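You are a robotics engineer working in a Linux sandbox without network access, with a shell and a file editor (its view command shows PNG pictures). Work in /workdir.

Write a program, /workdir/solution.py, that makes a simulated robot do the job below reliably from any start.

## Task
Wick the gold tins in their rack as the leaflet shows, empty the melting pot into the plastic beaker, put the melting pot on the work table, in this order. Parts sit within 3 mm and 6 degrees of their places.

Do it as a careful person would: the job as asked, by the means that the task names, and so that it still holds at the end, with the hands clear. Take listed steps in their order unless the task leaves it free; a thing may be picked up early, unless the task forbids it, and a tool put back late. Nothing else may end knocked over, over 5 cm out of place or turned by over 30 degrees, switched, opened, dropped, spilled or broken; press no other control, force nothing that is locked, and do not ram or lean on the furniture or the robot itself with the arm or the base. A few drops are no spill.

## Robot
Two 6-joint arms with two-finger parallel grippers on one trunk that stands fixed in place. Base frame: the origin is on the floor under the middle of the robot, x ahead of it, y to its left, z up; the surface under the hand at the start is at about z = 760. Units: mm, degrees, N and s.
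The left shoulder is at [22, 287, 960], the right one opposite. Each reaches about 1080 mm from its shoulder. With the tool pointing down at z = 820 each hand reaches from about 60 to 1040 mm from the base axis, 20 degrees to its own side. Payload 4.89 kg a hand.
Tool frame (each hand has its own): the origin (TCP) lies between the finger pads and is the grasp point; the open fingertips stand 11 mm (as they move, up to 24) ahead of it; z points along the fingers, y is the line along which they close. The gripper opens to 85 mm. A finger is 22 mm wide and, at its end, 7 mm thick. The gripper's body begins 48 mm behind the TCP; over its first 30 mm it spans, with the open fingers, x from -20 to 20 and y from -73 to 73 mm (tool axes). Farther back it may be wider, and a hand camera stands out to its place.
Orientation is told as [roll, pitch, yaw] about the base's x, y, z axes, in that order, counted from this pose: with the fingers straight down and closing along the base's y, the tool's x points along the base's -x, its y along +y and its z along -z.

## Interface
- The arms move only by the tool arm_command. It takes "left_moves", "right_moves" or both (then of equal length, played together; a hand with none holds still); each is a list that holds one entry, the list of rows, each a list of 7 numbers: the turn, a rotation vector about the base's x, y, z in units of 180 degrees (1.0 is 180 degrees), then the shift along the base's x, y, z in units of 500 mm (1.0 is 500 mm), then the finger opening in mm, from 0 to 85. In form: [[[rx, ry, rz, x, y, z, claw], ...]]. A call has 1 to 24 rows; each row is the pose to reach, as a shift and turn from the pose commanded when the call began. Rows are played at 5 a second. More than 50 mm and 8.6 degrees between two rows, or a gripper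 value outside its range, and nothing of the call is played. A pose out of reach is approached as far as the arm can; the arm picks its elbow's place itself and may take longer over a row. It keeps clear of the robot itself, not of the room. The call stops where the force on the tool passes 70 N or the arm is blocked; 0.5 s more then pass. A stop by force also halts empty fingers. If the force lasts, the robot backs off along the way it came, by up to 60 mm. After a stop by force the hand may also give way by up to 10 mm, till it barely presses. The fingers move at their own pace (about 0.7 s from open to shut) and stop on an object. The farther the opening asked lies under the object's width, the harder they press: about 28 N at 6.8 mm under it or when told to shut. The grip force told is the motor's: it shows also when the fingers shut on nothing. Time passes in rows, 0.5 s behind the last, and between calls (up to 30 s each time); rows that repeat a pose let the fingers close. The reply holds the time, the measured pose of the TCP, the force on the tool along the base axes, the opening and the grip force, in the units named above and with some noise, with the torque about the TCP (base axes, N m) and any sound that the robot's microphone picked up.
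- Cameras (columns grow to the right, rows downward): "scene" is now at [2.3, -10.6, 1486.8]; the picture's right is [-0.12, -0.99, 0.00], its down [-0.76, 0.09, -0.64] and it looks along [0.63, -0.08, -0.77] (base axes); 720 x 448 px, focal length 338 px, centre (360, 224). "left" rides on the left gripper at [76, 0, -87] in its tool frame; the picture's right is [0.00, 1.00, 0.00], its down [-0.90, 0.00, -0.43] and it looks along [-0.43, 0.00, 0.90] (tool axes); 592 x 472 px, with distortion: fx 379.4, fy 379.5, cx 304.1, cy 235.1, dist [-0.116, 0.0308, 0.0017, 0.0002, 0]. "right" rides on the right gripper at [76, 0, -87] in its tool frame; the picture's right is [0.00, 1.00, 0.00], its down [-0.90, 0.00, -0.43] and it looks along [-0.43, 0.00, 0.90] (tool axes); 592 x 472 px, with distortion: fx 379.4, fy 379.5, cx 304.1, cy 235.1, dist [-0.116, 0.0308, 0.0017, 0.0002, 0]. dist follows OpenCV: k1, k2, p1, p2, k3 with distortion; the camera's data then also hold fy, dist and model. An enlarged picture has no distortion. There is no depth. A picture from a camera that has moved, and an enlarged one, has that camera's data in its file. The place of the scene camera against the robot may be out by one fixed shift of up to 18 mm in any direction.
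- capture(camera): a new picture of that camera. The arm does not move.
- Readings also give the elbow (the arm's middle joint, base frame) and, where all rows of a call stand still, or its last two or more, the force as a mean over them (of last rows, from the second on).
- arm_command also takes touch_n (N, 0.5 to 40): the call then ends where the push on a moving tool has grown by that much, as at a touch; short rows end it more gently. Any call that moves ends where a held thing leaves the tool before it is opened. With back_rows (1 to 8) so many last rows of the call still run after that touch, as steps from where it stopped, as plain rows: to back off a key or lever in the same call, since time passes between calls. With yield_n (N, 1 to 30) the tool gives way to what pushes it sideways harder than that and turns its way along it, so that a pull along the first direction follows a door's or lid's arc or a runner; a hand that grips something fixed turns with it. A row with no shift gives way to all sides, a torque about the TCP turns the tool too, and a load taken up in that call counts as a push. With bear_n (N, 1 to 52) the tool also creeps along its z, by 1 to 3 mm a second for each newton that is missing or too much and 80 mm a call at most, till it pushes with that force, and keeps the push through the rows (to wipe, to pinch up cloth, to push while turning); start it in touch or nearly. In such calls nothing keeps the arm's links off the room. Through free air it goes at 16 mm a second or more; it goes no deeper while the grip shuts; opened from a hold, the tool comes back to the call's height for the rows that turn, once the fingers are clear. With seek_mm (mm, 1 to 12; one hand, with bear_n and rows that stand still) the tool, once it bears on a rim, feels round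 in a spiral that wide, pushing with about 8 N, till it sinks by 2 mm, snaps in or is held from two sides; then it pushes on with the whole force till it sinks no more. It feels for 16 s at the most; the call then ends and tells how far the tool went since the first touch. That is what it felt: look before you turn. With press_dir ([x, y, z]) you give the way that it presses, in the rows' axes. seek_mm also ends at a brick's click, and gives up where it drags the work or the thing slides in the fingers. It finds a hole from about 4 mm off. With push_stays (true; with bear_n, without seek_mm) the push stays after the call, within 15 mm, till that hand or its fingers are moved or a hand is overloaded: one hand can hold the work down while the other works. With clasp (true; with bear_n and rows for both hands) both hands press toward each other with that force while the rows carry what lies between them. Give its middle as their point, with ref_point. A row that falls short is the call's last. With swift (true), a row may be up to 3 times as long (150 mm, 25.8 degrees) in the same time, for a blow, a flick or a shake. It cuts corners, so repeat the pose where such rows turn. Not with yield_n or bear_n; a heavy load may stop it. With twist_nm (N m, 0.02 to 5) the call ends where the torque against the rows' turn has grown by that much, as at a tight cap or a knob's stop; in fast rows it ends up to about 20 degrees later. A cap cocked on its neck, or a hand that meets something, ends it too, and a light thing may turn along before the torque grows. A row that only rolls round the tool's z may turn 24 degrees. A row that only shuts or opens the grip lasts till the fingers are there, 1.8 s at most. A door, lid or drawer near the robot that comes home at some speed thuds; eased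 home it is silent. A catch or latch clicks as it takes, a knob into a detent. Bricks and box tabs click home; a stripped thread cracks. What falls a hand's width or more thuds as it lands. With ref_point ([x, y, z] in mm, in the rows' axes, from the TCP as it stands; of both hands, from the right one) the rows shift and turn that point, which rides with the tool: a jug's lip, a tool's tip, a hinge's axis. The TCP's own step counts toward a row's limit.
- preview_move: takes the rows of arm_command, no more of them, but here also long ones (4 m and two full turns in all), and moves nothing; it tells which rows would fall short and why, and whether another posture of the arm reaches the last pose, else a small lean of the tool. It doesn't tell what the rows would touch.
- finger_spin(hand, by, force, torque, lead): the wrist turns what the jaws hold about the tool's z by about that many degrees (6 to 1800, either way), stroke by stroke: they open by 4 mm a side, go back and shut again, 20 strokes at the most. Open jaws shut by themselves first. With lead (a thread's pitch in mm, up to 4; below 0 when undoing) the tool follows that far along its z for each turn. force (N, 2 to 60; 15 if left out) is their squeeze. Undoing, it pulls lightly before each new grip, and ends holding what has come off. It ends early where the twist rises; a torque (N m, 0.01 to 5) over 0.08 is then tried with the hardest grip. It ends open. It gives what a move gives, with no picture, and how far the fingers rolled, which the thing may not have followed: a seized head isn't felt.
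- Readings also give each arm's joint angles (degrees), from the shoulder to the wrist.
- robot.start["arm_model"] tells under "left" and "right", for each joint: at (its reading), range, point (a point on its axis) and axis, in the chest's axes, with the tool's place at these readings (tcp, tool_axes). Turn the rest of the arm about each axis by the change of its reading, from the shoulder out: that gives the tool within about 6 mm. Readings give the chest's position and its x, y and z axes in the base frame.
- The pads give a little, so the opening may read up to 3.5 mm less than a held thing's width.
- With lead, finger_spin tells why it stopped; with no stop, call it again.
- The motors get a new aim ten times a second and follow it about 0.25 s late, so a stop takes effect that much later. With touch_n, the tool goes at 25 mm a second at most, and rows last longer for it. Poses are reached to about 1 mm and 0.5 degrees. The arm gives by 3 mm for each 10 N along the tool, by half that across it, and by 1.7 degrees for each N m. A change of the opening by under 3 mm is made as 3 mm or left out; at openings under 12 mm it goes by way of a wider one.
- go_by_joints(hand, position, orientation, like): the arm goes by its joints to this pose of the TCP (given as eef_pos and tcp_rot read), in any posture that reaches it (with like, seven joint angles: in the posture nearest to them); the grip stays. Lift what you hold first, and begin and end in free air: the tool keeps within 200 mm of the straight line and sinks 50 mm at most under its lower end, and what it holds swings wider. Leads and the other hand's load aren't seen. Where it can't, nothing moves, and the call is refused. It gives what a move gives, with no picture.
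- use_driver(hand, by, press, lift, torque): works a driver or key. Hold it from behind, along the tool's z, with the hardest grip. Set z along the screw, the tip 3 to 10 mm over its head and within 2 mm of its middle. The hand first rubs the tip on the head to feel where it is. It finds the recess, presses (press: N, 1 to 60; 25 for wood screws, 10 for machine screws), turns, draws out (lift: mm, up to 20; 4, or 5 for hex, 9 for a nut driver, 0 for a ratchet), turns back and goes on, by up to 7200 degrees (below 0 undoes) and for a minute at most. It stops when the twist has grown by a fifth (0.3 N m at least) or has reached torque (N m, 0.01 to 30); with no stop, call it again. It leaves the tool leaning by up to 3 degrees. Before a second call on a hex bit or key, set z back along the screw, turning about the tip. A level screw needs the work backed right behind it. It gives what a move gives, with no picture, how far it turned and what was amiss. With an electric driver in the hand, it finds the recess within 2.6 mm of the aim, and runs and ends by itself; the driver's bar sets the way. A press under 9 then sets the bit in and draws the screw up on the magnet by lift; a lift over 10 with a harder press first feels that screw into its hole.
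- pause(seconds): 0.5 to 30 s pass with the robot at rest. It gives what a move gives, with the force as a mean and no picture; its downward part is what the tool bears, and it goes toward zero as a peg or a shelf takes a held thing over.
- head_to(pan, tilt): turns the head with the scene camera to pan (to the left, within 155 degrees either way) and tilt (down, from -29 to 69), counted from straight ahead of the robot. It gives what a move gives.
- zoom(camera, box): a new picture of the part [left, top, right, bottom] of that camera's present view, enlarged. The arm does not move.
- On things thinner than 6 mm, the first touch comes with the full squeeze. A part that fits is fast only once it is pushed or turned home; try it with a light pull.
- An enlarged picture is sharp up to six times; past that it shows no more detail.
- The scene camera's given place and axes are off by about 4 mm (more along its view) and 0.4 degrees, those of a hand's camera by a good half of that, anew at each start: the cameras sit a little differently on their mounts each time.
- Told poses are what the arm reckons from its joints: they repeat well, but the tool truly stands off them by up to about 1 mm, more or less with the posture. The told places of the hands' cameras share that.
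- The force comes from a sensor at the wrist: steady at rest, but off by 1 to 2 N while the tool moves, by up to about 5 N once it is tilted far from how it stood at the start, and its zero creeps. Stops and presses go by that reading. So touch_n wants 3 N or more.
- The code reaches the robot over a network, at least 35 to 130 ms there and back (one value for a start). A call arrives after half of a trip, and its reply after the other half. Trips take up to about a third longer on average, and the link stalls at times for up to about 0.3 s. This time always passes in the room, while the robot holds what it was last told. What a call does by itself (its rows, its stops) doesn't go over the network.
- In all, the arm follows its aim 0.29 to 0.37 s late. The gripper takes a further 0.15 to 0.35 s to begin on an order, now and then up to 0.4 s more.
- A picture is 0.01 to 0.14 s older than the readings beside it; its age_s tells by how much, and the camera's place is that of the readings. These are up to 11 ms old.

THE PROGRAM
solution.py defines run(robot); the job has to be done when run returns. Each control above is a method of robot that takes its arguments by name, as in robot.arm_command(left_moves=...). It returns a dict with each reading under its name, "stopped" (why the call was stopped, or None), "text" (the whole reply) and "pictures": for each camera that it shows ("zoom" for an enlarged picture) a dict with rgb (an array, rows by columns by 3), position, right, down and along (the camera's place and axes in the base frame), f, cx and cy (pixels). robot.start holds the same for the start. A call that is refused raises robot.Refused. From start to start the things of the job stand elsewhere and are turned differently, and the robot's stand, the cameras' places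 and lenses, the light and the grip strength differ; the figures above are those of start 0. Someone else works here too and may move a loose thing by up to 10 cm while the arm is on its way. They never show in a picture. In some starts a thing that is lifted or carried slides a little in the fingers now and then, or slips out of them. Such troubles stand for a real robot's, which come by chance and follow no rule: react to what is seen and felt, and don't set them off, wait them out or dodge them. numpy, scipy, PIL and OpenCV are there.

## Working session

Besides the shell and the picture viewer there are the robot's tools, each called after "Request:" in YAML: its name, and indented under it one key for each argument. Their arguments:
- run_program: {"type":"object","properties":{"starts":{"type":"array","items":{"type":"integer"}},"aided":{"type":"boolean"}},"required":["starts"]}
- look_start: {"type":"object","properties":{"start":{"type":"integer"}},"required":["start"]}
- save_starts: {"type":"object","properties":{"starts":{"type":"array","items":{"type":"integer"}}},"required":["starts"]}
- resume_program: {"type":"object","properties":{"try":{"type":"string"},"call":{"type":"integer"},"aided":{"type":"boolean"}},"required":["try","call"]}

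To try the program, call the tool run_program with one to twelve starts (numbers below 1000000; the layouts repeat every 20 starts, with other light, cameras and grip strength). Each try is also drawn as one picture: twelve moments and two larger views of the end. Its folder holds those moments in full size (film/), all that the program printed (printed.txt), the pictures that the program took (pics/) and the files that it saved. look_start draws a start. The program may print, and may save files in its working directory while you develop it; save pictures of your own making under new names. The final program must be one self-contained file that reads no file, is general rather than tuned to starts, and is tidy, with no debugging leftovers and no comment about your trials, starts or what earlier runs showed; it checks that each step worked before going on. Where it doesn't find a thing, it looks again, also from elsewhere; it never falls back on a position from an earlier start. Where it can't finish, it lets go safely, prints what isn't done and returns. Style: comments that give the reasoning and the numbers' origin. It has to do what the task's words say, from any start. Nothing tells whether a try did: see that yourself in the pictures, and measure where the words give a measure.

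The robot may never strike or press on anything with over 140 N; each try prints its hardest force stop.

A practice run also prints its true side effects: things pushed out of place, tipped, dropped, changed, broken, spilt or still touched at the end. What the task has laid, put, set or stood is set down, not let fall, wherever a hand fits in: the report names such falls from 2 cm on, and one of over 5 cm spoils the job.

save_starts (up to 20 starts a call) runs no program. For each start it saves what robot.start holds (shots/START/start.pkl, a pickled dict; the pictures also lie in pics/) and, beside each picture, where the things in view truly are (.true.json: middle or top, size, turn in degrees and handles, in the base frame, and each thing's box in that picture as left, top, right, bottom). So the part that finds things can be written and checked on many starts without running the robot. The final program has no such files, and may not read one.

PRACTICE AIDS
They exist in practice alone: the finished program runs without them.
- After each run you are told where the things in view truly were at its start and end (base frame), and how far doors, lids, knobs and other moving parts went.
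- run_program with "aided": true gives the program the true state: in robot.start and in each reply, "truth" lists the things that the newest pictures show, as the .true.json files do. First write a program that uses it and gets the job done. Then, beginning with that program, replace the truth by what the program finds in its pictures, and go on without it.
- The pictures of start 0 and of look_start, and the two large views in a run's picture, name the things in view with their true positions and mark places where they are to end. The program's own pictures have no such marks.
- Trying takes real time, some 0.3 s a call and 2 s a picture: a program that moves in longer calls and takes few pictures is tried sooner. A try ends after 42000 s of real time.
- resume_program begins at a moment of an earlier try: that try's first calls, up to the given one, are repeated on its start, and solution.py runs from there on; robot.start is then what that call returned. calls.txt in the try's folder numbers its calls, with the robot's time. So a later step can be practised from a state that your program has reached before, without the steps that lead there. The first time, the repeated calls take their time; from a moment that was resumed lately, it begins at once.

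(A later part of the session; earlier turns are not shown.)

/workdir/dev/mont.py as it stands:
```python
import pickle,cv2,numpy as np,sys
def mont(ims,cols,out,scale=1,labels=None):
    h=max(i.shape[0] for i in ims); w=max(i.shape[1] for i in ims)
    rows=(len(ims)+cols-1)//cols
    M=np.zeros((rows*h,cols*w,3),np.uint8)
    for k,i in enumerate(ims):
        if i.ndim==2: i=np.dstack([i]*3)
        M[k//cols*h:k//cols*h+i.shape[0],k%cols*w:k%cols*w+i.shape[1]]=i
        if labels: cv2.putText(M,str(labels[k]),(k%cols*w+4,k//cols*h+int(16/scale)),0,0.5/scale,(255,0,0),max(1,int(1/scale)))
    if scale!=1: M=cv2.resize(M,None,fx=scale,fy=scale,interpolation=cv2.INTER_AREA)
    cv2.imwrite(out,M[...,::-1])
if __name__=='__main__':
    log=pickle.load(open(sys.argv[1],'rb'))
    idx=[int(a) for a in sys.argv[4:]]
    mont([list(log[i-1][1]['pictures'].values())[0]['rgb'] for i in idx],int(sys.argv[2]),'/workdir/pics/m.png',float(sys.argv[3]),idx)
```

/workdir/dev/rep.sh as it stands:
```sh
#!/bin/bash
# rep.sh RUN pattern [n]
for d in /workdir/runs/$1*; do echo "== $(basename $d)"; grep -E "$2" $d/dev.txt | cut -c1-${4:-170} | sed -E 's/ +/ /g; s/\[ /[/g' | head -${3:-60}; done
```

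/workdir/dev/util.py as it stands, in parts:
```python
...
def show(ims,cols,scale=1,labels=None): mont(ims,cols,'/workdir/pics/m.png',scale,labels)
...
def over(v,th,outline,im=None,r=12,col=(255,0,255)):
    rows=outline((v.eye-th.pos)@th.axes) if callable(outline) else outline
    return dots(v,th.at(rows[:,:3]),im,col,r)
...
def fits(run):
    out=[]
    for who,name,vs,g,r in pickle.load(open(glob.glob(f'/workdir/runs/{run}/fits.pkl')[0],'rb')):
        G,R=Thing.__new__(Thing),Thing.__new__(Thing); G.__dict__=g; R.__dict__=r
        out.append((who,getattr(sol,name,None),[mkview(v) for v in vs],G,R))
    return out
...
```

```bash
cd /workdir; dev/rep.sh 022 "lost|STOP|Trouble|Error|sound|hear|put " 40 150
```

```text
== 022_start1
 call 36 put tin [-0.1 -0.3 10.2] [0.4 -0.4 0.4] [-0.3 -0.2 1. ] 37.6 6.5 [60. -0.4 -0.2] True
 call 56 put tin [0.2 0.3 9.5] [0.1 0.1 -1.6] [0.1 -0.2 1.4] 37.0 2.4 [45. -0.2 -0.1] True
 call 76 put tin [0.2 0.1 9.7] [0.5 -0.1 0.1] [-0.3 -0.2 1. ] 37.3 5.7 [60. -1.5 -0.8] True
 call 96 put tin [0.5 -0. 9.7] [0.3 0.1 0.1] [0.1 -0.3 0.6] 37.3 3.9 [45. -0. 0.2] True
 call 131 put wick [-0.3 0.2 7.4] [0.1 -0.1 0.6] [0.1 0.2 0.1] 2.3 16.4 [0. -0.1 -0.5] True
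 call 151 put wick [-0.2 0. 7.9] [-0.2 -0.1 0.8] [-0.4 0.8 1. ] 2.3 15.8 [0. 0.2 -0.5] True
 call 171 put wick [0.5 0.1 7.9] [0.5 0.1 -0.3] [0.3 0. 0.2] 2.3 16.3 [0. 0.5 -0.5] True
 call 176 lost a wick doesn't sit well [602.7 126.6 884.5]
 call 184 lost a wick has been moved [486.4 258.3 880.3]
 call 192 lost a wick has been moved [430.6 124.8 879.1]
 call 216 put wick [-0.3 -0. 7.9] [-0.2 0.3 -0.1] [-0.4 -0.1 -0.4] 2.3 16.0 [90. -0.2 0.5] True
 call 236 put bar [0.3 0.1 26.7] [-0.1 0.1 0.9] [-0.6 -0.1 -0.1] 15.8 21.4 [88.5 0.2 0. ] True
 call 256 put bar [-0. -0.1 26.8] [0.4 0.4 1.7] [-0.3 0.6 0.7] 15.8 21.5 [88.7 0.9 0. ] True
== 022_start3
 call 36 put tin [0.1 -0.2 9.5] [0.3 -0.2 -0.3] [-0.2 0.3 0.7] 37.6 5.2 [60. -0.6 -0.7] True
 call 56 put tin [0.3 -0.2 9.9] [0.2 0. 0.1] [0.2 0.5 0.2] 37.6 4.8 [45. -0.6 0.1] True
 call 76 put tin [-0.3 0.1 9.8] [-0.4 -0.3 -0.6] [-0.5 0.3 0.6] 37.2 4.2 [60. -0.3 -1.1] True
 call 96 put tin [0. 0. 9.7] [0.3 0.5 -0.9] [0.7 -0.3 0. ] 37.6 6.4 [-45. -0.6 0.9] True
 call 131 put wick [0. 0.3 8.1] [0. 0.2 0.8] [-0.2 0. 1.2] 2.4 20.3 [0. 0. 0.] True
 call 151 put wick [-0.1 0.3 7.8] [0.2 0.5 -0.2] [-0.1 -0.3 0.4] 2.4 21.0 [0. 0.1 -0. ] True
 call 171 put wick [0.3 -0.2 8.2] [0. -0.3 0.7] [-0.1 0. 1. ] 2.4 21.1 [-15. -0.3 -0.5] True
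 call 176 lost a wick doesn't sit well [461.1 -42.2 884.5]
 call 199 put wick [-0.1 0.1 8. ] [-0.5 -0.2 0.1] [-0.1 0.2 0.4] 2.4 20.4 [90. 0.3 0. ] True
 call 219 put bar [-0.1 0.1 27.7] [-0.1 0.4 0.5] [-0.4 -0.4 1.4] 16.0 16.8 [90.5 0.4 0. ] True
 call 239 put bar [0.1 0.3 26.4] [0.7 0.7 0.6] [-0.1 -0.2 1.9] 16.0 17.3 [90.5 0.7 0. ] True
== 022_start4
 call 36 put tin [-0.1 -0.2 9.9] [0.9 0.8 5.6] [-0.5 0.3 0.5] 37.2 5.3 [45. -1.2 0.2] True
 call 46 put tin [-0.1 0.2 9.3] [0.2 0.1 6.9] [-0.3 0.2 0.7] 37.2 5.1 [45. -6.3 -1.8] True
 call 56 put tin [-0.1 -0.2 10.1] [-0.1 0. 3.9] [0. -0.7 0.6] 36.9 4.2 [45. -11.1 -3.4] True
 call 66 put tin [0. -0.1 9.7] [0.5 -0. 5.2] [0. -1.1 0.5] 36.9 4.2 [0. -21.4 -1.4] True
 call 77 put tin [0.1 0. 9.5] [0.2 0.5 8.1] [-0.6 -0.6 -1.1] 36.9 3.3 [-120. -30.1 0.6] True
 call 87 put tin [-0.1 0.2 10.3] [0.4 0.3 6.7] [-0.9 -0.3 -0.7] 36.9 4.2 [-120. -24.4 1.4] True
 raise Trouble(f"a {kind.name} won't go into its place")
<run_path>.Trouble: a tin won't go into its place
== 022_start5
 call 36 put tin [-0.2 0.2 10.3] [-0.1 0. 0.1] [-1. 0.1 0.4] 37.6 8.1 [15. -0.2 0.2] True
 call 56 put tin [-0. 0.2 9.9] [0.4 0.1 -0.7] [-0.6 0.2 -0.1] 37.6 9.0 [90. -0.2 -0.7] True
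 call 76 put tin [0. 0. 9.9] [0.4 -0.1 0.4] [-0.6 -0.4 0.2] 37.6 8.7 [90. -1. 0.] True
 call 105 put tin [0. 0.2 9.7] [0.5 -0.3 -1.1] [0. 0.2 -0.1] 37.6 8.8 [90. 0.8 -1. ] True
 call 140 put wick [-0.2 0. 7.9] [-0.1 -0.2 -0. ] [0.2 0. 1.8] 2.4 39.0 [0. -0.1 0. ] True
 call 160 put wick [0.1 0. 8. ] [-0.2 0.1 -0.1] [0.3 -0.4 1.1] 2.4 38.5 [0. -0.5 0. ] True
 call 180 put wick [-0.4 -0. 7.8] [-0.3 0.2 0.4] [-0.4 -0.3 1.1] 2.4 38.8 [-0. 0.5 0.5] True
 call 200 put wick [0.1 0. 8.4] [0.1 -0.5 -0.1] [0.3 -0.1 1.2] 2.4 39.2 [0. 0.2 -0.5] True
 call 205 lost a wick doesn't sit well [392.1 -15.3 884.8]
 call 228 put bar [0.3 0.3 26.8] [0.2 -0.1 0.5] [0.2 -0.1 1.9] 16.1 17.3 [48. -0.2 -0. ] True
 call 248 put bar [0.6 0.5 26.6] [0.4 0.6 0.4] [-0.1 -0.2 1.5] 16.1 17.2 [47.9 -0.2 0. ] True
== 022_start6
 call 36 put tin [0.2 0. 9.6] [0.2 -0.2 -0.2] [-0.3 0. 0.8] 37.2 6.1 [30. -0.7 -0.1] True
 call 56 put tin [-0.3 0.3 10. ] [-0.4 0.2 -0. ] [-0.6 -0.1 1.2] 37.2 6.7 [30. -0.5 -0.4] True
 call 76 put tin [-0.1 -0.5 9.6] [-0.2 -0.2 2.8] [-0.2 0. 0.5] 37.6 10.2 [-30. 0.4 -0.1] True
 call 87 lost the fingers missed a tin [369.3 104.4 867.3]
 call 110 put tin [-0.3 0.1 9.5] [-0. -0. -0.3] [-0.4 -0.3 0.8] 37.6 8.2 [45. -0.4 -0.2] True
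 call 132 lost a wick has been moved [371.2 -259.9 883.5]
 call 155 put wick [0.3 0. 8.4] [0. -0. 0.2] [1. 0.2 0.8] 2.4 32.8 [60. 0.1 -0. ] True
 call 175 put wick [-0.2 0.3 7.5] [-0.1 0.1 -0.2] [2. 0.3 2.3] 2.4 32.4 [60. -0.1 0.2] True
 call 195 put wick [0.1 0.2 8.4] [0.3 0.6 0.5] [1.2 0.4 1.2] 2.4 32.6 [75. -0.6 0.6] True
 call 200 lost a wick doesn't sit well [401.3 -119.9 884.9]
 call 224 put wick [0.2 0.2 8.1] [0.1 0.3 -0.1] [1.2 0.4 1.1] 2.4 32.8 [15. 0.5 0.6] True
 call 244 put bar [0.1 -0.2 26.7] [0.5 0.1 0.3] [1.1 -0.1 2. ] 16.0 18.8 [7. 0. -0.] True
 call 264 put bar [0.1 0.5 27.1] [0.4 0.1 0. ] [1.1 0.4 1.7] 16.0 18.4 [6.9 0.3 0. ] True
== 022_start7
 call 36 put tin [0.3 0.3 10. ] [0.2 0.4 0.2] [-0.1 0.3 0.6] 37.9 7.2 [60. -1. 0.5] True
 call 56 put tin [-0.1 0.1 10. ] [-0.1 0.4 6. ] [-0.4 1. 0. ] 37.9 7.8 [135. 0.1 -0.7] True
 call 66 put tin [-0.1 -0.1 10. ] [-0.2 -0.1 6.3] [0.4 -0.1 -0.1] 37.9 7.4 [135. -4.9 -0.7] True
 call 69 t157 STOP stopped in row 6 (left hand): the held thing left the tool; the commanded pose is now the measured one
 call 69 lost the left hand lost its load [547.3 6.9 867.9]
 call 92 put tin [0. -0.6 10.6] [-0.1 -0.1 5.9] [0. 0.8 0.4] 37.9 7.9 [60. 0.8 -0. ] True
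 call 102 put tin [-0.1 0.1 10.1] [0.4 -0. 0.4] [-0.6 0.1 0.4] 37.6 14.6 [60. -5.7 -0.2] True
 call 122 put tin [-0. -0. 9.9] [-0.2 -0.4 6. ] [-0.1 0.1 0.5] 37.9 7.6 [135. -0.2 1.1] True
 call 132 put tin [0.1 -0.1 9.7] [-0.1 -0.2 0.3] [-0.6 0.7 0.6] 37.9 7.4 [135. -3.3 0.4] True
 call 167 put wick [-0.4 -0.1 8.2] [-0.2 0.2 0.7] [0.7 0.4 1.4] 2.4 21.2 [-15. 0.3 -0.1] True
 call 187 put wick [0.3 -0.5 7.7] [-0.4 0.1 0.7] [0.5 0.3 1.1] 2.4 21.1 [-15. 0.6 -0.6] True
 call 207 put wick [-0.2 -0.1 7.9] [-0. 0.2 -0. ] [0.1 0.1 1.9] 2.4 21.1 [-15. 0.4 -0.1] True
 call 227 put wick [-0.2 0.1 7.5] [0. -0. 0.3] [-0.2 0.3 1.7] 2.4 20.8 [-15. -0.2 0.1] True
 call 247 put bar [0.6 -0.2 26.6] [0.3 0.1 0.3] [0.5 0.2 1.5] 16.1 16.4 [-86.1 0.5 -0. ] True
 call 267 put bar [-0. -0. 26.8] [-0. 0.1 0.4] [-0.1 0.5 2. ] 16.1 16.6 [-86. 0.3 0. ] True
```

```bash
cd /workdir; dev/rep.sh 022_start4 "measure_rack|measure_held|fetch|grip|measure " 60 150;  dev/rep.sh 022_start7 "^([0-9]|[1-7][0-9]) .*(measure_rack|measure_held|fetch|inspect)|put tin" 70 150
```

```text
== 022_start4
0 t45 measure tin_outline [525.1 183.06 763.7 ] d [-0.22 -0.69 0.04] rot [0. 0. 0.] s0.93
1 t45 measure tin_outline [590.11 116.39 763.86] d [-0.2 0.14 0.21] rot [0. 0. 0.] s0.91
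2 t45 measure tin_outline [596.26 173.02 763.56] d [-0.3 0.52 -0.09] rot [0. 0. 0.] s0.88
3 t45 measure tin_outline [507.18 122.01 763.9 ] d [0.62 -0.49 0.25] rot [0. 0. 0.] s0.82
4 t45 measure tin_outline [525.14 183.06 763.71] d [-1.42 -0.69 4.05] rot [0. 0. 0.] s0.93
5 t45 measure tin_outline [590.12 116.39 763.83] d [-1.44 0.14 4.18] rot [0. 0. 0.] s0.91
6 t45 measure tin_outline [596.27 173.02 763.54] d [-1.54 0.52 3.89] rot [0. 0. 0.] s0.88
7 t45 measure tin_outline [507.24 121.88 763.69] d [-0.58 1.88 4.04] rot [0. 0. 0.] s0.81
16 t73 fetch tin_outline [590.12 116.75 763.86] d [0.01 0.36 0. ] rot [0. 0. 0.] s0.67
 call 27 grip 37.7 5.6 [45 0 0]
17 t86 measure_rack RACK_OUTLINE [605.74 -59.38 760.34] d [1.74 0.62 0.34] rot [0. 0. 1.] s0.41
18 t86 measure_rack RACK_OUTLINE [604.69 -53.8 759.57] d [0.69 0.2 -0.08] rot [0. 0. 0.7] s0.69
19 t86 measure_rack RACK_OUTLINE [540.12 -203.92 753.22] d [4.12 -3.92 -6.44] rot [0. 0. -0.] s0.54
20 t86 measure_held held_tin_outline [-0.83 -0.43 33.71] d [-0.29 -0.43 0.37] rot [0.2 0.5 -0. ] s1.00
21 t103 measure_rack RACK_OUTLINE [604.81 -53.85 759.33] d [0.12 -0.05 -0.25] rot [0. 0. -0.] s0.67
22 t103 measure_held held_tin_outline [0.14 -0.21 33.37] d [0.98 0.22 -0.34] rot [-1.6 5.4 0. ] s1.00
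23 t119 measure_rack RACK_OUTLINE [603.74 -55.74 761.39] d [-1.07 -1.89 2.06] rot [0. 0. 0.2] s0.66
24 t119 measure_held held_tin_outline [1.19 0.02 32.63] d [1.04 0.23 -0.74] rot [-0.6 5.2 -0. ] s1.00
25 t137 measure_rack RACK_OUTLINE [605.76 -53.07 758.92] d [2.02 2.67 -2.47] rot [0. 0. 0.] s0.86
26 t137 measure_held held_tin_outline [2.17 0. 32.71] d [0.98 -0.02 0.08] rot [0.1 10.3 0. ] s0.98
27 t158 measure_rack RACK_OUTLINE [605.31 -53.29 759.45] d [-0.45 -0.21 0.53] rot [0. 0. -0.1] s0.94
28 t158 measure_held held_tin_outline [5.96 -0.26 27.51] d [3.79 -0.26 -5.2 ] rot [1.3 8.4 -0. ] s0.90
29 t174 measure_rack RACK_OUTLINE [605.15 -53.16 759.36] d [-0.16 0.12 -0.09] rot [0. 0. 0.1] s0.96
30 t174 measure_held held_tin_outline [3.55 -0.53 29.16] d [-2.41 -0.27 1.65] rot [0.9 -5.7 -0. ] s0.98
== 022_start7
22 t73 fetch tin_outline [511.4 188.65 763.17] d [-0.27 0.57 0. ] rot [0. 0. 0.] s0.92
23 t86 measure_rack RACK_OUTLINE [586.41 40.95 761.17] d [0.41 -1.05 1.17] rot [0. 0. 1.1] s0.23
24 t86 measure_rack RACK_OUTLINE [576.82 38.66 759.83] d [-1.18 0.66 -0.48] rot [0. 0. -0.] s0.89
25 t86 measure_rack RACK_OUTLINE [514.99 34.29 759.78] d [-3.01 -1.71 -0.53] rot [0. 0. 2.1] s0.51
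26 t86 measure_held held_tin_outline [-0.19 -0.15 32.48] d [0.11 -0.15 -0.94] rot [0.2 0.5 0. ] s1.00
 call 36 put tin [0.3 0.3 10. ] [0.2 0.4 0.2] [-0.1 0.3 0.6] 37.9 7.2 [60. -1. 0.5] True
27 t104 measure_rack RACK_OUTLINE [576.81 38.75 759.34] d [-0.01 0.08 -0.5 ] rot [0. 0. -0.] s0.93
28 t104 inspect TIN_RIM [610.55 10.12 771.34] d [0.68 0.16 0. ] rot [-0.2 -0.8 0. ] s0.95
29 t107 fetch tin_outline [429.91 201.85 763.58] d [-0.3 0.32 0. ] rot [0. 0. 0.] s0.51
30 t122 measure_rack RACK_OUTLINE [576.68 38.76 759.69] d [-0.13 0.01 0.35] rot [0. 0. 0.] s0.78
31 t122 measure_held held_tin_outline [-0.4 0. 33.26] d [0.43 0. 0.04] rot [-0.3 3.5 -0. ] s1.00
 call 56 put tin [-0.1 0.1 10. ] [-0.1 0.4 6. ] [-0.4 1. 0. ] 37.9 7.8 [135. 0.1 -0.7] True
32 t136 measure_rack RACK_OUTLINE [576.78 38.77 759.81] d [0.1 0.01 0.12] rot [0. 0. 0.] s0.81
33 t136 measure_held held_tin_outline [0.66 0.04 32.85] d [1.05 0.03 -0.41] rot [0. 4.3 -0. ] s0.96
 call 66 put tin [-0.1 -0.1 10. ] [-0.2 -0.1 6.3] [0.4 -0.1 -0.1] 37.9 7.4 [135. -4.9 -0.7] True
48 t176 fetch tin_outline [511.93 260.58 762.86] d [-0.13 0.31 0. ] rot [0. 0. 0.] s0.93
49 t189 measure_rack FILLED_RACK_OUTLINE [576.86 38.5 759.89] d [0.09 -0.27 0.08] rot [0. 0. 0.] s0.82
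50 t189 measure_held held_tin_outline [-0.79 -0.19 32.11] d [-0.24 -0.19 -0.93] rot [0.1 0.3 0. ] s1.00
 call 92 put tin [0. -0.6 10.6] [-0.1 -0.1 5.9] [0. 0.8 0.4] 37.9 7.9 [60. 0.8 -0. ] True
51 t204 measure_rack FILLED_RACK_OUTLINE [576.93 38.51 759.75] d [0.06 0.01 -0.14] rot [0. 0. -0.] s0.77
52 t204 measure_held held_tin_outline [-0.05 -0.12 31.94] d [0.75 0.07 -0.17] rot [0.1 3.9 0. ] s1.00
 call 102 put tin [-0.1 0.1 10.1] [0.4 -0. 0.4] [-0.6 0.1 0.4] 37.6 14.6 [60. -5.7 -0.2] True
53 t222 measure_rack FILLED_RACK_OUTLINE [576.79 38.7 759.77] d [-0.14 0.19 0.02] rot [0. 0. 0.] s0.91
54 t222 inspect TIN_RIM [606.08 71.05 771.77] d [0.52 -0.72 0. ] rot [-0.5 -0.6 -0. ] s0.97
55 t225 fetch tin_outline [439.79 260.89 763.35] d [-0.11 0.63 0. ] rot [0. 0. 0.] s0.91
56 t239 measure_rack FILLED_RACK_OUTLINE [576.73 38.86 759.71] d [-0.06 0.16 -0.06] rot [0. 0. 0.] s0.87
57 t239 measure_held held_tin_outline [-0.15 -0.12 32.68] d [-0.37 -0.12 -0.57] rot [-0. 0.1 -0. ] s1.00
 call 122 put tin [-0. -0. 9.9] [-0.2 -0.4 6. ] [-0.1 0.1 0.5] 37.9 7.6 [135. -0.2 1.1] True
58 t254 measure_rack FILLED_RACK_OUTLINE [576.77 38.93 759.65] d [0.04 0.08 -0.06] rot [0. 0. -0.] s0.85
59 t254 measure_held held_tin_outline [0.49 -0.14 32.46] d [0.64 -0.02 -0.22] rot [0. 3.1 0. ] s0.98
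 call 132 put tin [0.1 -0.1 9.7] [-0.1 -0.2 0.3] [-0.6 0.7 0.6] 37.9 7.4 [135. -3.3 0.4] True
60 t271 measure_rack FILLED_RACK_OUTLINE [576.82 38.72 759.71] d [0.04 -0.21 0.06] rot [0. 0. -0.] s0.90
61 t271 inspect TIN_RIM [544.26 67.19 771.71] d [0.5 -0.33 0. ] rot [-0.4 0.1 -0. ] s0.99
68 t305 fetch wick_outline [460.37 -82.45 759.37] d [-0. 0.07 0. ] rot [0. 0. 0.] s0.81
69 t318 measure_rack FILLED_RACK_OUTLINE [576.55 38.73 759.06] d [-0.27 0.01 -0.65] rot [0. 0. 0.1] s0.91
70 t318 measure_held TAB_OUTLINE [0.25 -0.16 50.53] d [0.95 -0.16 0. ] rot [0. 0. 0.] s0.80
71 t335 measure_rack FILLED_RACK_OUTLINE [576.55 39.25 758.99] d [0. 0.52 -0.07] rot [0. 0. 0.] s0.93
72 t335 inspect wick_outline [606.07 71.74 771.99] d [0.77 -0.6 0. ] rot [0. 0. 0.] s0.97
73 t338 fetch wick_outline [588.01 -157.88 759.31] d [-0.21 0.02 0. ] rot [0. 0. 0.] s0.79
74 t351 measure_rack FILLED_RACK_OUTLINE [576.68 38.91 758.96] d [0.13 -0.34 -0.02] rot [0. 0. 0.] s0.95
75 t351 measure_held TAB_OUTLINE [0.85 -0.14 50.79] d [0.82 -0.14 0. ] rot [0. 0. 0.] s0.96
76 t368 measure_rack FILLED_RACK_OUTLINE [576.49 39.09 759.2 ] d [-0.19 0.19 0.23] rot [0. 0. -0.] s0.95
77 t368 inspect wick_outline [544.07 66.86 772.2 ] d [0.68 -0.99 0. ] rot [0. 0. 0.] s0.93
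78 t371 fetch wick_outline [445.39 -118.87 762.46] d [0.3 -0.07 0. ] rot [0. 0. 0.] s0.97
79 t384 measure_rack FILLED_RACK_OUTLINE [576.27 38.78 758.89] d [-0.22 -0.31 -0.31] rot [0. 0. 0.] s0.92
```

```bash
cd /workdir/dev && python3 -c "
from util import *
ims=[]
for run,idx in (('022_start4',[18,23,20]),('022_start7',[29,31,57])):
    F=fits(run)
    for i in idx:
        who,o,vs,g,t=F[i]; ims.append(over(vs[0],t,o,r=8))
show(ims,3,1.05)
"
```

```text
(no output)
```

View /workdir/pics/m.png

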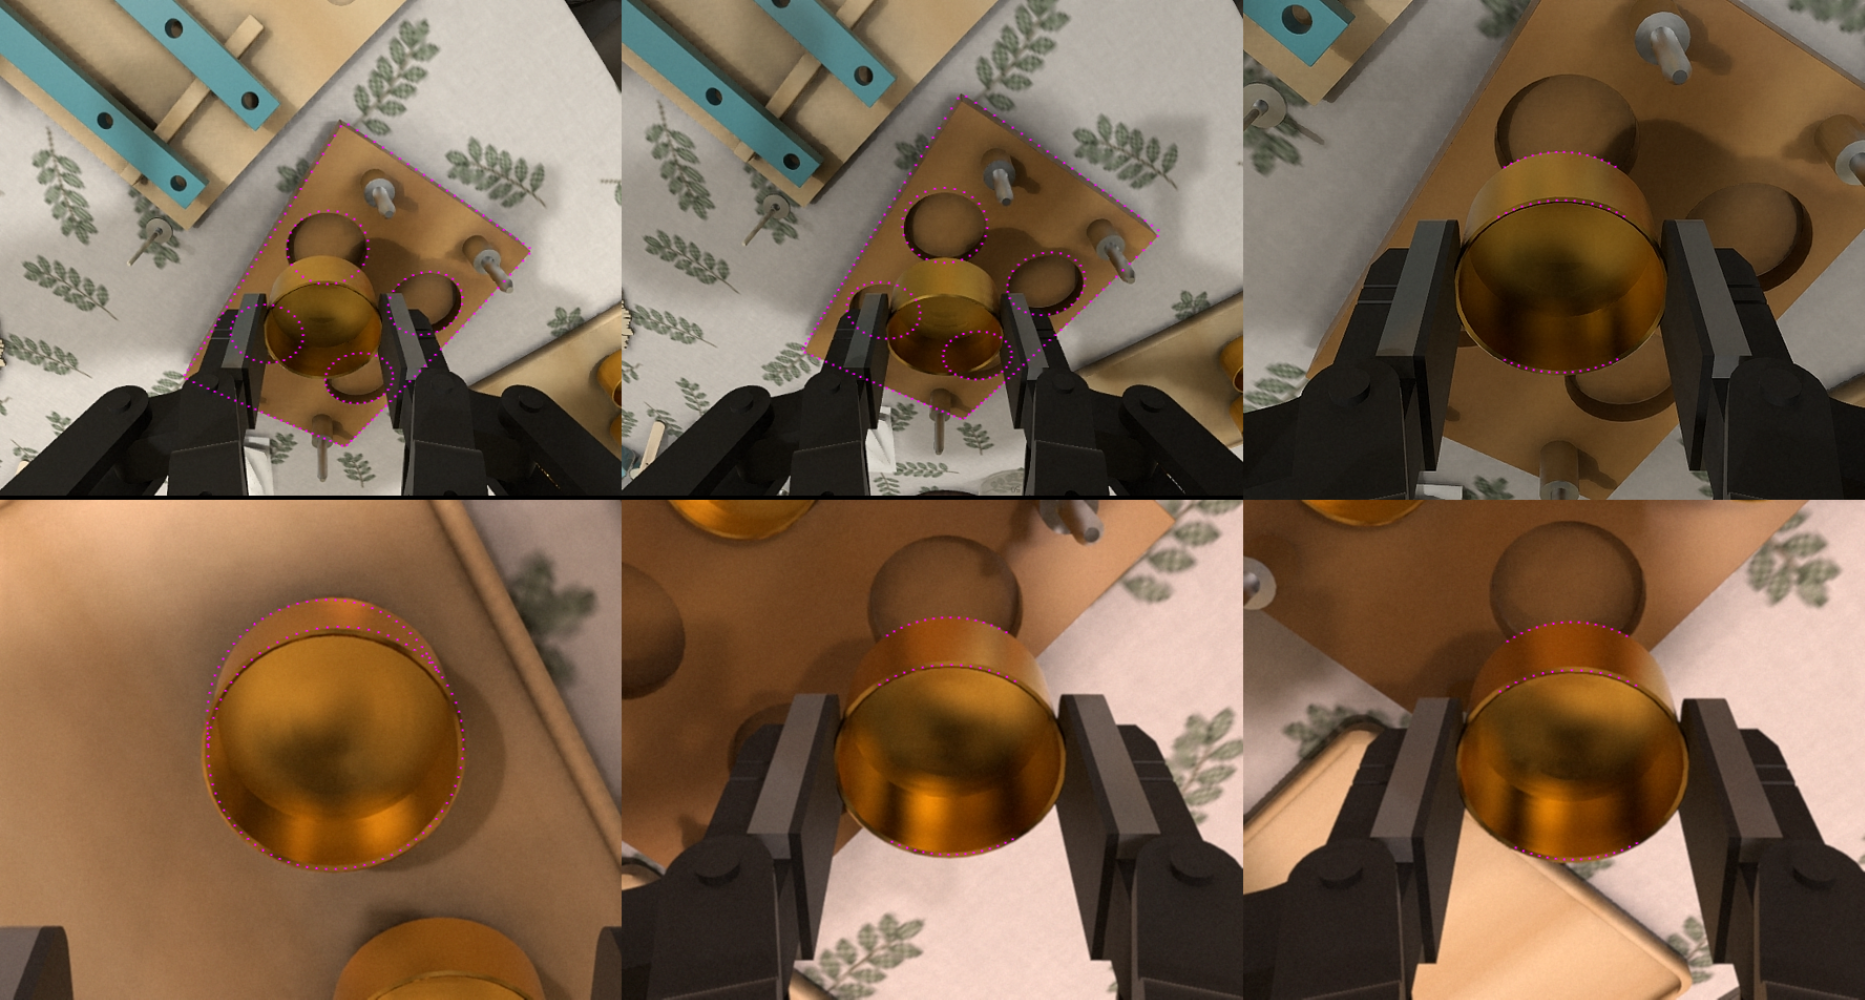

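```bash
cd /workdir; ls; wc -l src/*.py; cat src/a_base.py
```

```text
build.sh
dev
pics
runs
shots
solution.py
src
start0
tab.py
  270 src/a_base.py
  299 src/b_vision.py
  251 src/c_things.py
   81 src/d_room.py
  235 src/e_job.py
  172 src/f_wicking.py
  216 src/g_pouring.py
 1524 total
import contextlib
import copy
import itertools

import cv2
import numpy as np
from scipy.optimize import least_squares
from scipy.spatial.transform import Rotation

UP = np.array([0.0, 0.0, 1.0])
TOOL_DOWN = np.diag([-1.0, 1.0, -1.0])  # the tool's axes at roll = pitch = yaw = 0
MOUNT = np.array([75.7, 0.0, -87.1])  # a hand's camera in the tool's frame: the task's figure, refined
FLIPPED = (0, 0, 0, 110, 0, -90, 0)  # joint angles of a posture with the wrist turned over


class Trouble(Exception):
    """A step that can't be finished; the text says what is amiss."""


class Lost(Trouble):
    """The held thing has left the fingers."""


def turn(axis, degrees):
    return Rotation.from_rotvec(np.radians(degrees) * np.asarray(axis, float)).as_matrix()


def spin(degrees):
    return turn(UP, degrees)


def wrap(degrees, period=360.0):
    return (degrees + period / 2) % period - period / 2


def unit(v):
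    return v / (np.linalg.norm(v, axis=-1, keepdims=True) + 1e-12)


def heading(v):
    return float(np.degrees(np.arctan2(v[1], v[0])))


def apart(a, b):
    """Distance as seen from above."""
    return np.linalg.norm(np.asarray(a)[..., :2] - np.asarray(b)[..., :2], axis=-1)


def tool_axes(yaw, lean=0.0, roll=0.0):
    """The tool's axes. It leans about its closing line; a positive lean raises the camera."""
    return spin(yaw) @ turn([1, 0, 0], roll) @ turn([0, 1, 0], lean) @ TOOL_DOWN


def tool_angles(axes, near_yaw):
    yaw, roll, lean = Rotation.from_matrix(axes @ TOOL_DOWN).as_euler("ZXY", degrees=True)
    return np.array([near_yaw + wrap(yaw - near_yaw), lean, roll])


def fingertip(opening):
    """How far the fingertips stand ahead of the TCP (measured by touching the table)."""
    return float(np.interp(opening, [0, 20, 36, 44, 60, 85], [24, 24.3, 22.9, 22, 19, 10.8]))


class View:
    """One picture with its camera."""

    def __init__(self, picture):
        self.rgb = picture.get("rgb")
        self.eye = np.array(picture["position"], float)
        u, _, vt = np.linalg.svd(np.array([picture[k] for k in ("right", "down", "along")], float).T)
        self.axes = u @ vt
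        self.f = np.array([picture["f"], picture.get("fy", picture["f"])], float)
        # The told centre counts from a pixel's corner, OpenCV from its middle.
        self.centre = np.array([picture["cx"], picture["cy"]], float) - 0.5
        self.dist = np.array(picture.get("dist", np.zeros(5)), float)
        self.size = np.array(self.rgb.shape[1::-1])
        self.tcp = self.tool = self.opening = None  # set for a hand's camera
        self.cache = {}

    def corrected(self, error):
        """The view with its camera shifted (mm) and turned (degrees) in the camera's own axes."""
        view = copy.copy(self)
        view.eye = self.eye + self.axes @ error[:3]
        view.axes = self.axes @ Rotation.from_rotvec(np.radians(error[3:6])).as_matrix()
        return view

    def in_hand(self):
        """The view of a hand's camera, told in the tool's frame."""
        view = copy.copy(self)
        view.eye, view.axes = (self.eye - self.tcp) @ self.tool, self.tool.T @ self.axes
        view.tcp, view.tool = np.zeros(3), np.eye(3)
        return view

    def depth(self, points):
        return (np.asarray(points, float) - self.eye) @ self.axes[:, 2]

    def project(self, points):
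        q = (np.asarray(points, float) - self.eye) @ self.axes
        z = np.maximum(q[..., 2], 1e-3)
        # Clipped, as the lens polynomial would fold far points back into the picture.
        x, y = np.clip(q[..., 0] / z, -3, 3), np.clip(q[..., 1] / z, -3, 3)
        k1, k2, p1, p2, k3 = self.dist
        r = np.minimum(x * x + y * y, 2.0)
        gain = 1 + r * (k1 + r * (k2 + r * k3))
        bent = [x * gain + 2 * p1 * x * y + p2 * (r + 2 * x * x), y * gain + p1 * (r + 2 * y * y) + 2 * p2 * x * y]
        return np.stack(bent, -1) * self.f + self.centre

    def rays(self, pixels):
        matrix = np.array([[self.f[0], 0, self.centre[0]], [0, self.f[1], self.centre[1]], [0, 0, 1]])
        flat = cv2.undistortPointsIter(np.array(pixels, float).reshape(-1, 1, 2), matrix, self.dist, None, None,
                                       (cv2.TERM_CRITERIA_COUNT, 12, 0)).reshape(-1, 2)
        return unit(np.c_[flat, np.ones(len(flat))] @ self.axes.T)

    def on_level(self, pixels, z):
        rays = self.rays(pixels)
        return self.eye + rays * ((z - self.eye[2]) / np.minimum(rays[:, 2], -1e-3))[:, None]


class Arm:
    """One arm with its gripper and camera. A pose is a TCP position and (yaw, lean, roll)."""

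    def __init__(self, robot, name):
        self.robot, self.name = robot, name
        self.model = robot.start["arm_model"][name]
        self.chest = np.array(robot.start["chest position"], float)
        self.read(robot.start)
        self.aim_pos, self.aim_axes = self.pos, self.axes  # rows count from the pose last commanded
        self.angles = np.array([robot.start[name + "_tcp_rot"][2], 0.0, 0.0])
        self.claw, self.flipped = 85.0, False
        self.lens = View(robot.start["pictures"][name])
        # The camera's told place stands off the told TCP by a shift that doesn't turn with the tool.
        self.told_shift = self.lens.eye - self.pos - self.axes @ MOUNT
        self.mount_axes = self.axes.T @ self.lens.axes
        self.camera_error = np.zeros(6)

    def read(self, reply):
        self.pos = np.array(reply[self.name + "_eef_pos"], float)
        self.axes = Rotation.from_euler("xyz", reply[self.name + "_tcp_rot"], degrees=True).as_matrix() @ TOOL_DOWN
        self.joints = np.array(reply[self.name + "_joint angles"], float)
        self.opening = reply[self.name + "_opening"]
        self.squeeze = reply[self.name + "_grip_force"]
        self.force = np.array(reply[self.name + "_contact_force"], float)

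    def follow(self, poses, **options):
        """Plays the poses, one a row. Returns why the arm stopped early, or None."""
        for first in range(0, len(poses), 24):
            part = poses[first:first + 24]
            rows = [np.r_[Rotation.from_matrix(tool_axes(*angles) @ self.aim_axes.T).as_rotvec() / np.pi,
                          (pos - self.aim_pos) / 500, self.claw].tolist() for pos, angles in part]
            reply = self.robot.arm_command(**{self.name + "_moves": [rows]}, **options)
            self.read(reply)
            pos, angles = part[-1]
            if reply["stopped"] or np.linalg.norm(self.pos - pos) > 6:
                off = [np.linalg.norm(p - self.pos) + 100 * np.linalg.norm(tool_axes(*a) - self.axes) for p, a in part]
                self.aim_pos, self.aim_axes = self.pos, self.axes
                self.angles = np.array(part[int(np.argmin(off))][1], float)
                if "left the tool" in (reply["stopped"] or ""):
                    raise Lost(f"the {self.name} hand lost its load")
                return reply["stopped"] or "it fell short of its aim"
            self.aim_pos, self.aim_axes, self.angles = np.array(pos, float), tool_axes(*angles), np.array(angles, float)
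        return None

    def line_to(self, pos, angles, step, turn_step):
        """Rows for a straight move that eases in and out; the steps are those at its fastest."""
        pos, angles = np.array(pos, float), np.array(angles, float)
        steps = max(np.linalg.norm(pos - self.aim_pos) / step, np.abs(angles - self.angles).sum() / turn_step)
        count = int(np.ceil(steps)) + (3 if steps > 2 else 1)
        pace = np.minimum(np.minimum(np.arange(1, count + 1), np.arange(count, 0, -1)) / 2.5, 1)
        return [(self.aim_pos + t * (pos - self.aim_pos), self.angles + t * (angles - self.angles))
                for t in np.cumsum(pace) / pace.sum()]

    def move(self, pos, angles=None, step=40.0, turn_step=7.0, **options):
        rows = self.line_to(pos, self.angles if angles is None else angles, step, turn_step)
        return self.follow(rows + rows[-1:], **options)  # the last row twice, to be at rest for a picture

    def sink(self, point, place, heights, most_tilt):
        """Brings a point of the tool down over a place, through these heights above it. The arm shifts in
        whole millimetres and turns in half degrees, so a slight tilt about the TCP makes up the last fraction."""
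        upright, tilt = self.aim_axes, np.zeros(2)
        for height in heights:
            lever = self.axes @ point
            per_degree = np.radians(-lever[2])
            miss = place + height * UP - self.pos - lever
            miss[:2] += per_degree * tilt
            shift = np.where(np.abs(miss) > 0.65, miss.round(), 0)
            tilt = np.clip(np.round(2 * (miss - shift)[:2] / per_degree) / 2, -most_tilt, most_tilt)
            stopped = self.move(self.aim_pos + shift, tool_angles(turn([tilt[1], -tilt[0], 0], 1) @ upright, self.angles[0]), touch_n=4.0)
            if stopped:
                return stopped
        return None

    def grip(self, opening):
        """Six rows: the fingers begin up to 0.75 s late and need up to 0.7 s."""
        self.claw = float(opening)
        return self.follow([(self.aim_pos, self.angles)] * 6)

    def weigh(self):
        """The upward force on the resting tool."""
        self.read(self.robot.pause(seconds=0.8))
        return self.force[2]

    def flip(self, pos, angles):
        """Turns the wrist over on the way to a pose, so that the hand can point ahead with its camera on top."""
        joints = self.solve(pos, angles, FLIPPED)
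        if joints is None:
            raise Trouble(f"the {self.name} arm can't turn its wrist over")
        rot = Rotation.from_matrix(tool_axes(*angles) @ TOOL_DOWN).as_euler("xyz", degrees=True)
        reply = self.robot.go_by_joints(hand=self.name, position=np.array(pos, float).tolist(), orientation=rot.tolist(),
                                        like=joints.tolist())
        self.read(reply)
        if reply["stopped"]:
            raise Trouble(f"the {self.name} arm was stopped while turning its wrist over")
        self.aim_pos, self.aim_axes, self.angles = self.pos, self.axes, np.array(angles, float)
        self.flipped = True

    def camera_at(self, target, distance, yaw, slant):
        """The pose that points the camera at a target, slant degrees off straight down towards the yaw."""
        own_slant = np.degrees(np.arccos(self.mount_axes[2, 2]))
        angles = (yaw + 180, own_slant + slant, 0.0) if self.flipped else (yaw, own_slant - slant, 0.0)
        axes = tool_axes(*angles)
        return np.asarray(target) - distance * axes @ self.mount_axes[:, 2] - axes @ MOUNT, angles

    def look(self, around=None, margin=0.0):
        """A picture: all of the view, or enlarged to the given points with a margin (mm)."""
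        if around is None:
            view = View(self.robot.capture(camera=self.name)["pictures"][self.name])
        else:
            lens = copy.copy(self.lens)
            lens.eye, lens.axes = self.pos + self.axes @ MOUNT, self.axes @ self.mount_axes
            around = np.reshape(around, (-1, 3))
            pixels = lens.project(around)
            pad = margin * lens.f[0] / max(lens.depth(around).min(), 50)
            low, high = np.maximum(pixels.min(0) - pad, 0), np.minimum(pixels.max(0) + pad, lens.size)
            half = lens.size * np.clip(((high - low) / lens.size).max(), 1 / 6, 0.95) / 2  # sharp up to six times
            middle = np.clip((low + high) / 2, half, lens.size - half)
            box = np.r_[middle - half, middle + half].round().tolist()
            view = View(self.robot.zoom(camera=self.name, box=box)["pictures"]["zoom"])
        view.eye -= self.told_shift
        view.tool = view.axes @ self.mount_axes.T
        view.tcp = view.eye - view.tool @ MOUNT
        view.opening = self.opening
        return view.corrected(self.camera_error)

    def links(self, joints):
        """TCP, tool axes and each joint's axis and point at these joint angles."""
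        rot, shift, axes, points = np.eye(3), self.chest, [], []
        for axis, point, change in zip(np.array(self.model["axis"]), np.array(self.model["point"]),
                                       joints - self.model["at"]):
            axes.append(rot @ axis)
            points.append(rot @ point + shift)
            step = turn(axis, change)
            rot, shift = rot @ step, shift + rot @ (point - step @ point)
        return rot @ self.model["tcp"] + shift, rot @ np.array(self.model["tool_axes"]).T, np.array(axes), np.array(points)

    def solve(self, pos, angles, near=None):
        """Joint angles for a pose, in the present posture or that of near; None if the arm can't."""
        joints, wanted = np.array(self.joints if near is None else near, float), tool_axes(*angles)
        if near is None:  # the wrist has to unwind the long way where the yaw asks for it
            joints[6] += (angles[0] - self.angles[0]) * np.sign(self.links(joints)[2][6, 2])
        for _ in range(40):
            tcp, tool, axes, points = self.links(joints)
            miss = np.r_[(pos - tcp) / 300, Rotation.from_matrix(wanted @ tool.T).as_rotvec()]
            if np.abs(miss).max() < 2e-3:
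                low, high = np.array(self.model["range"]).T
                inside = (joints > low + 4) & (joints < high - 4) | (low == high)
                return joints if inside.all() else None
            jacobian = np.vstack([np.cross(axes, tcp - points).T / 300, axes.T])
            change = np.linalg.solve(jacobian.T @ jacobian + 1e-3 * np.eye(7), jacobian.T @ miss)
            joints += np.degrees(change * min(1, 0.5 / np.abs(change).max()))
        return None
```

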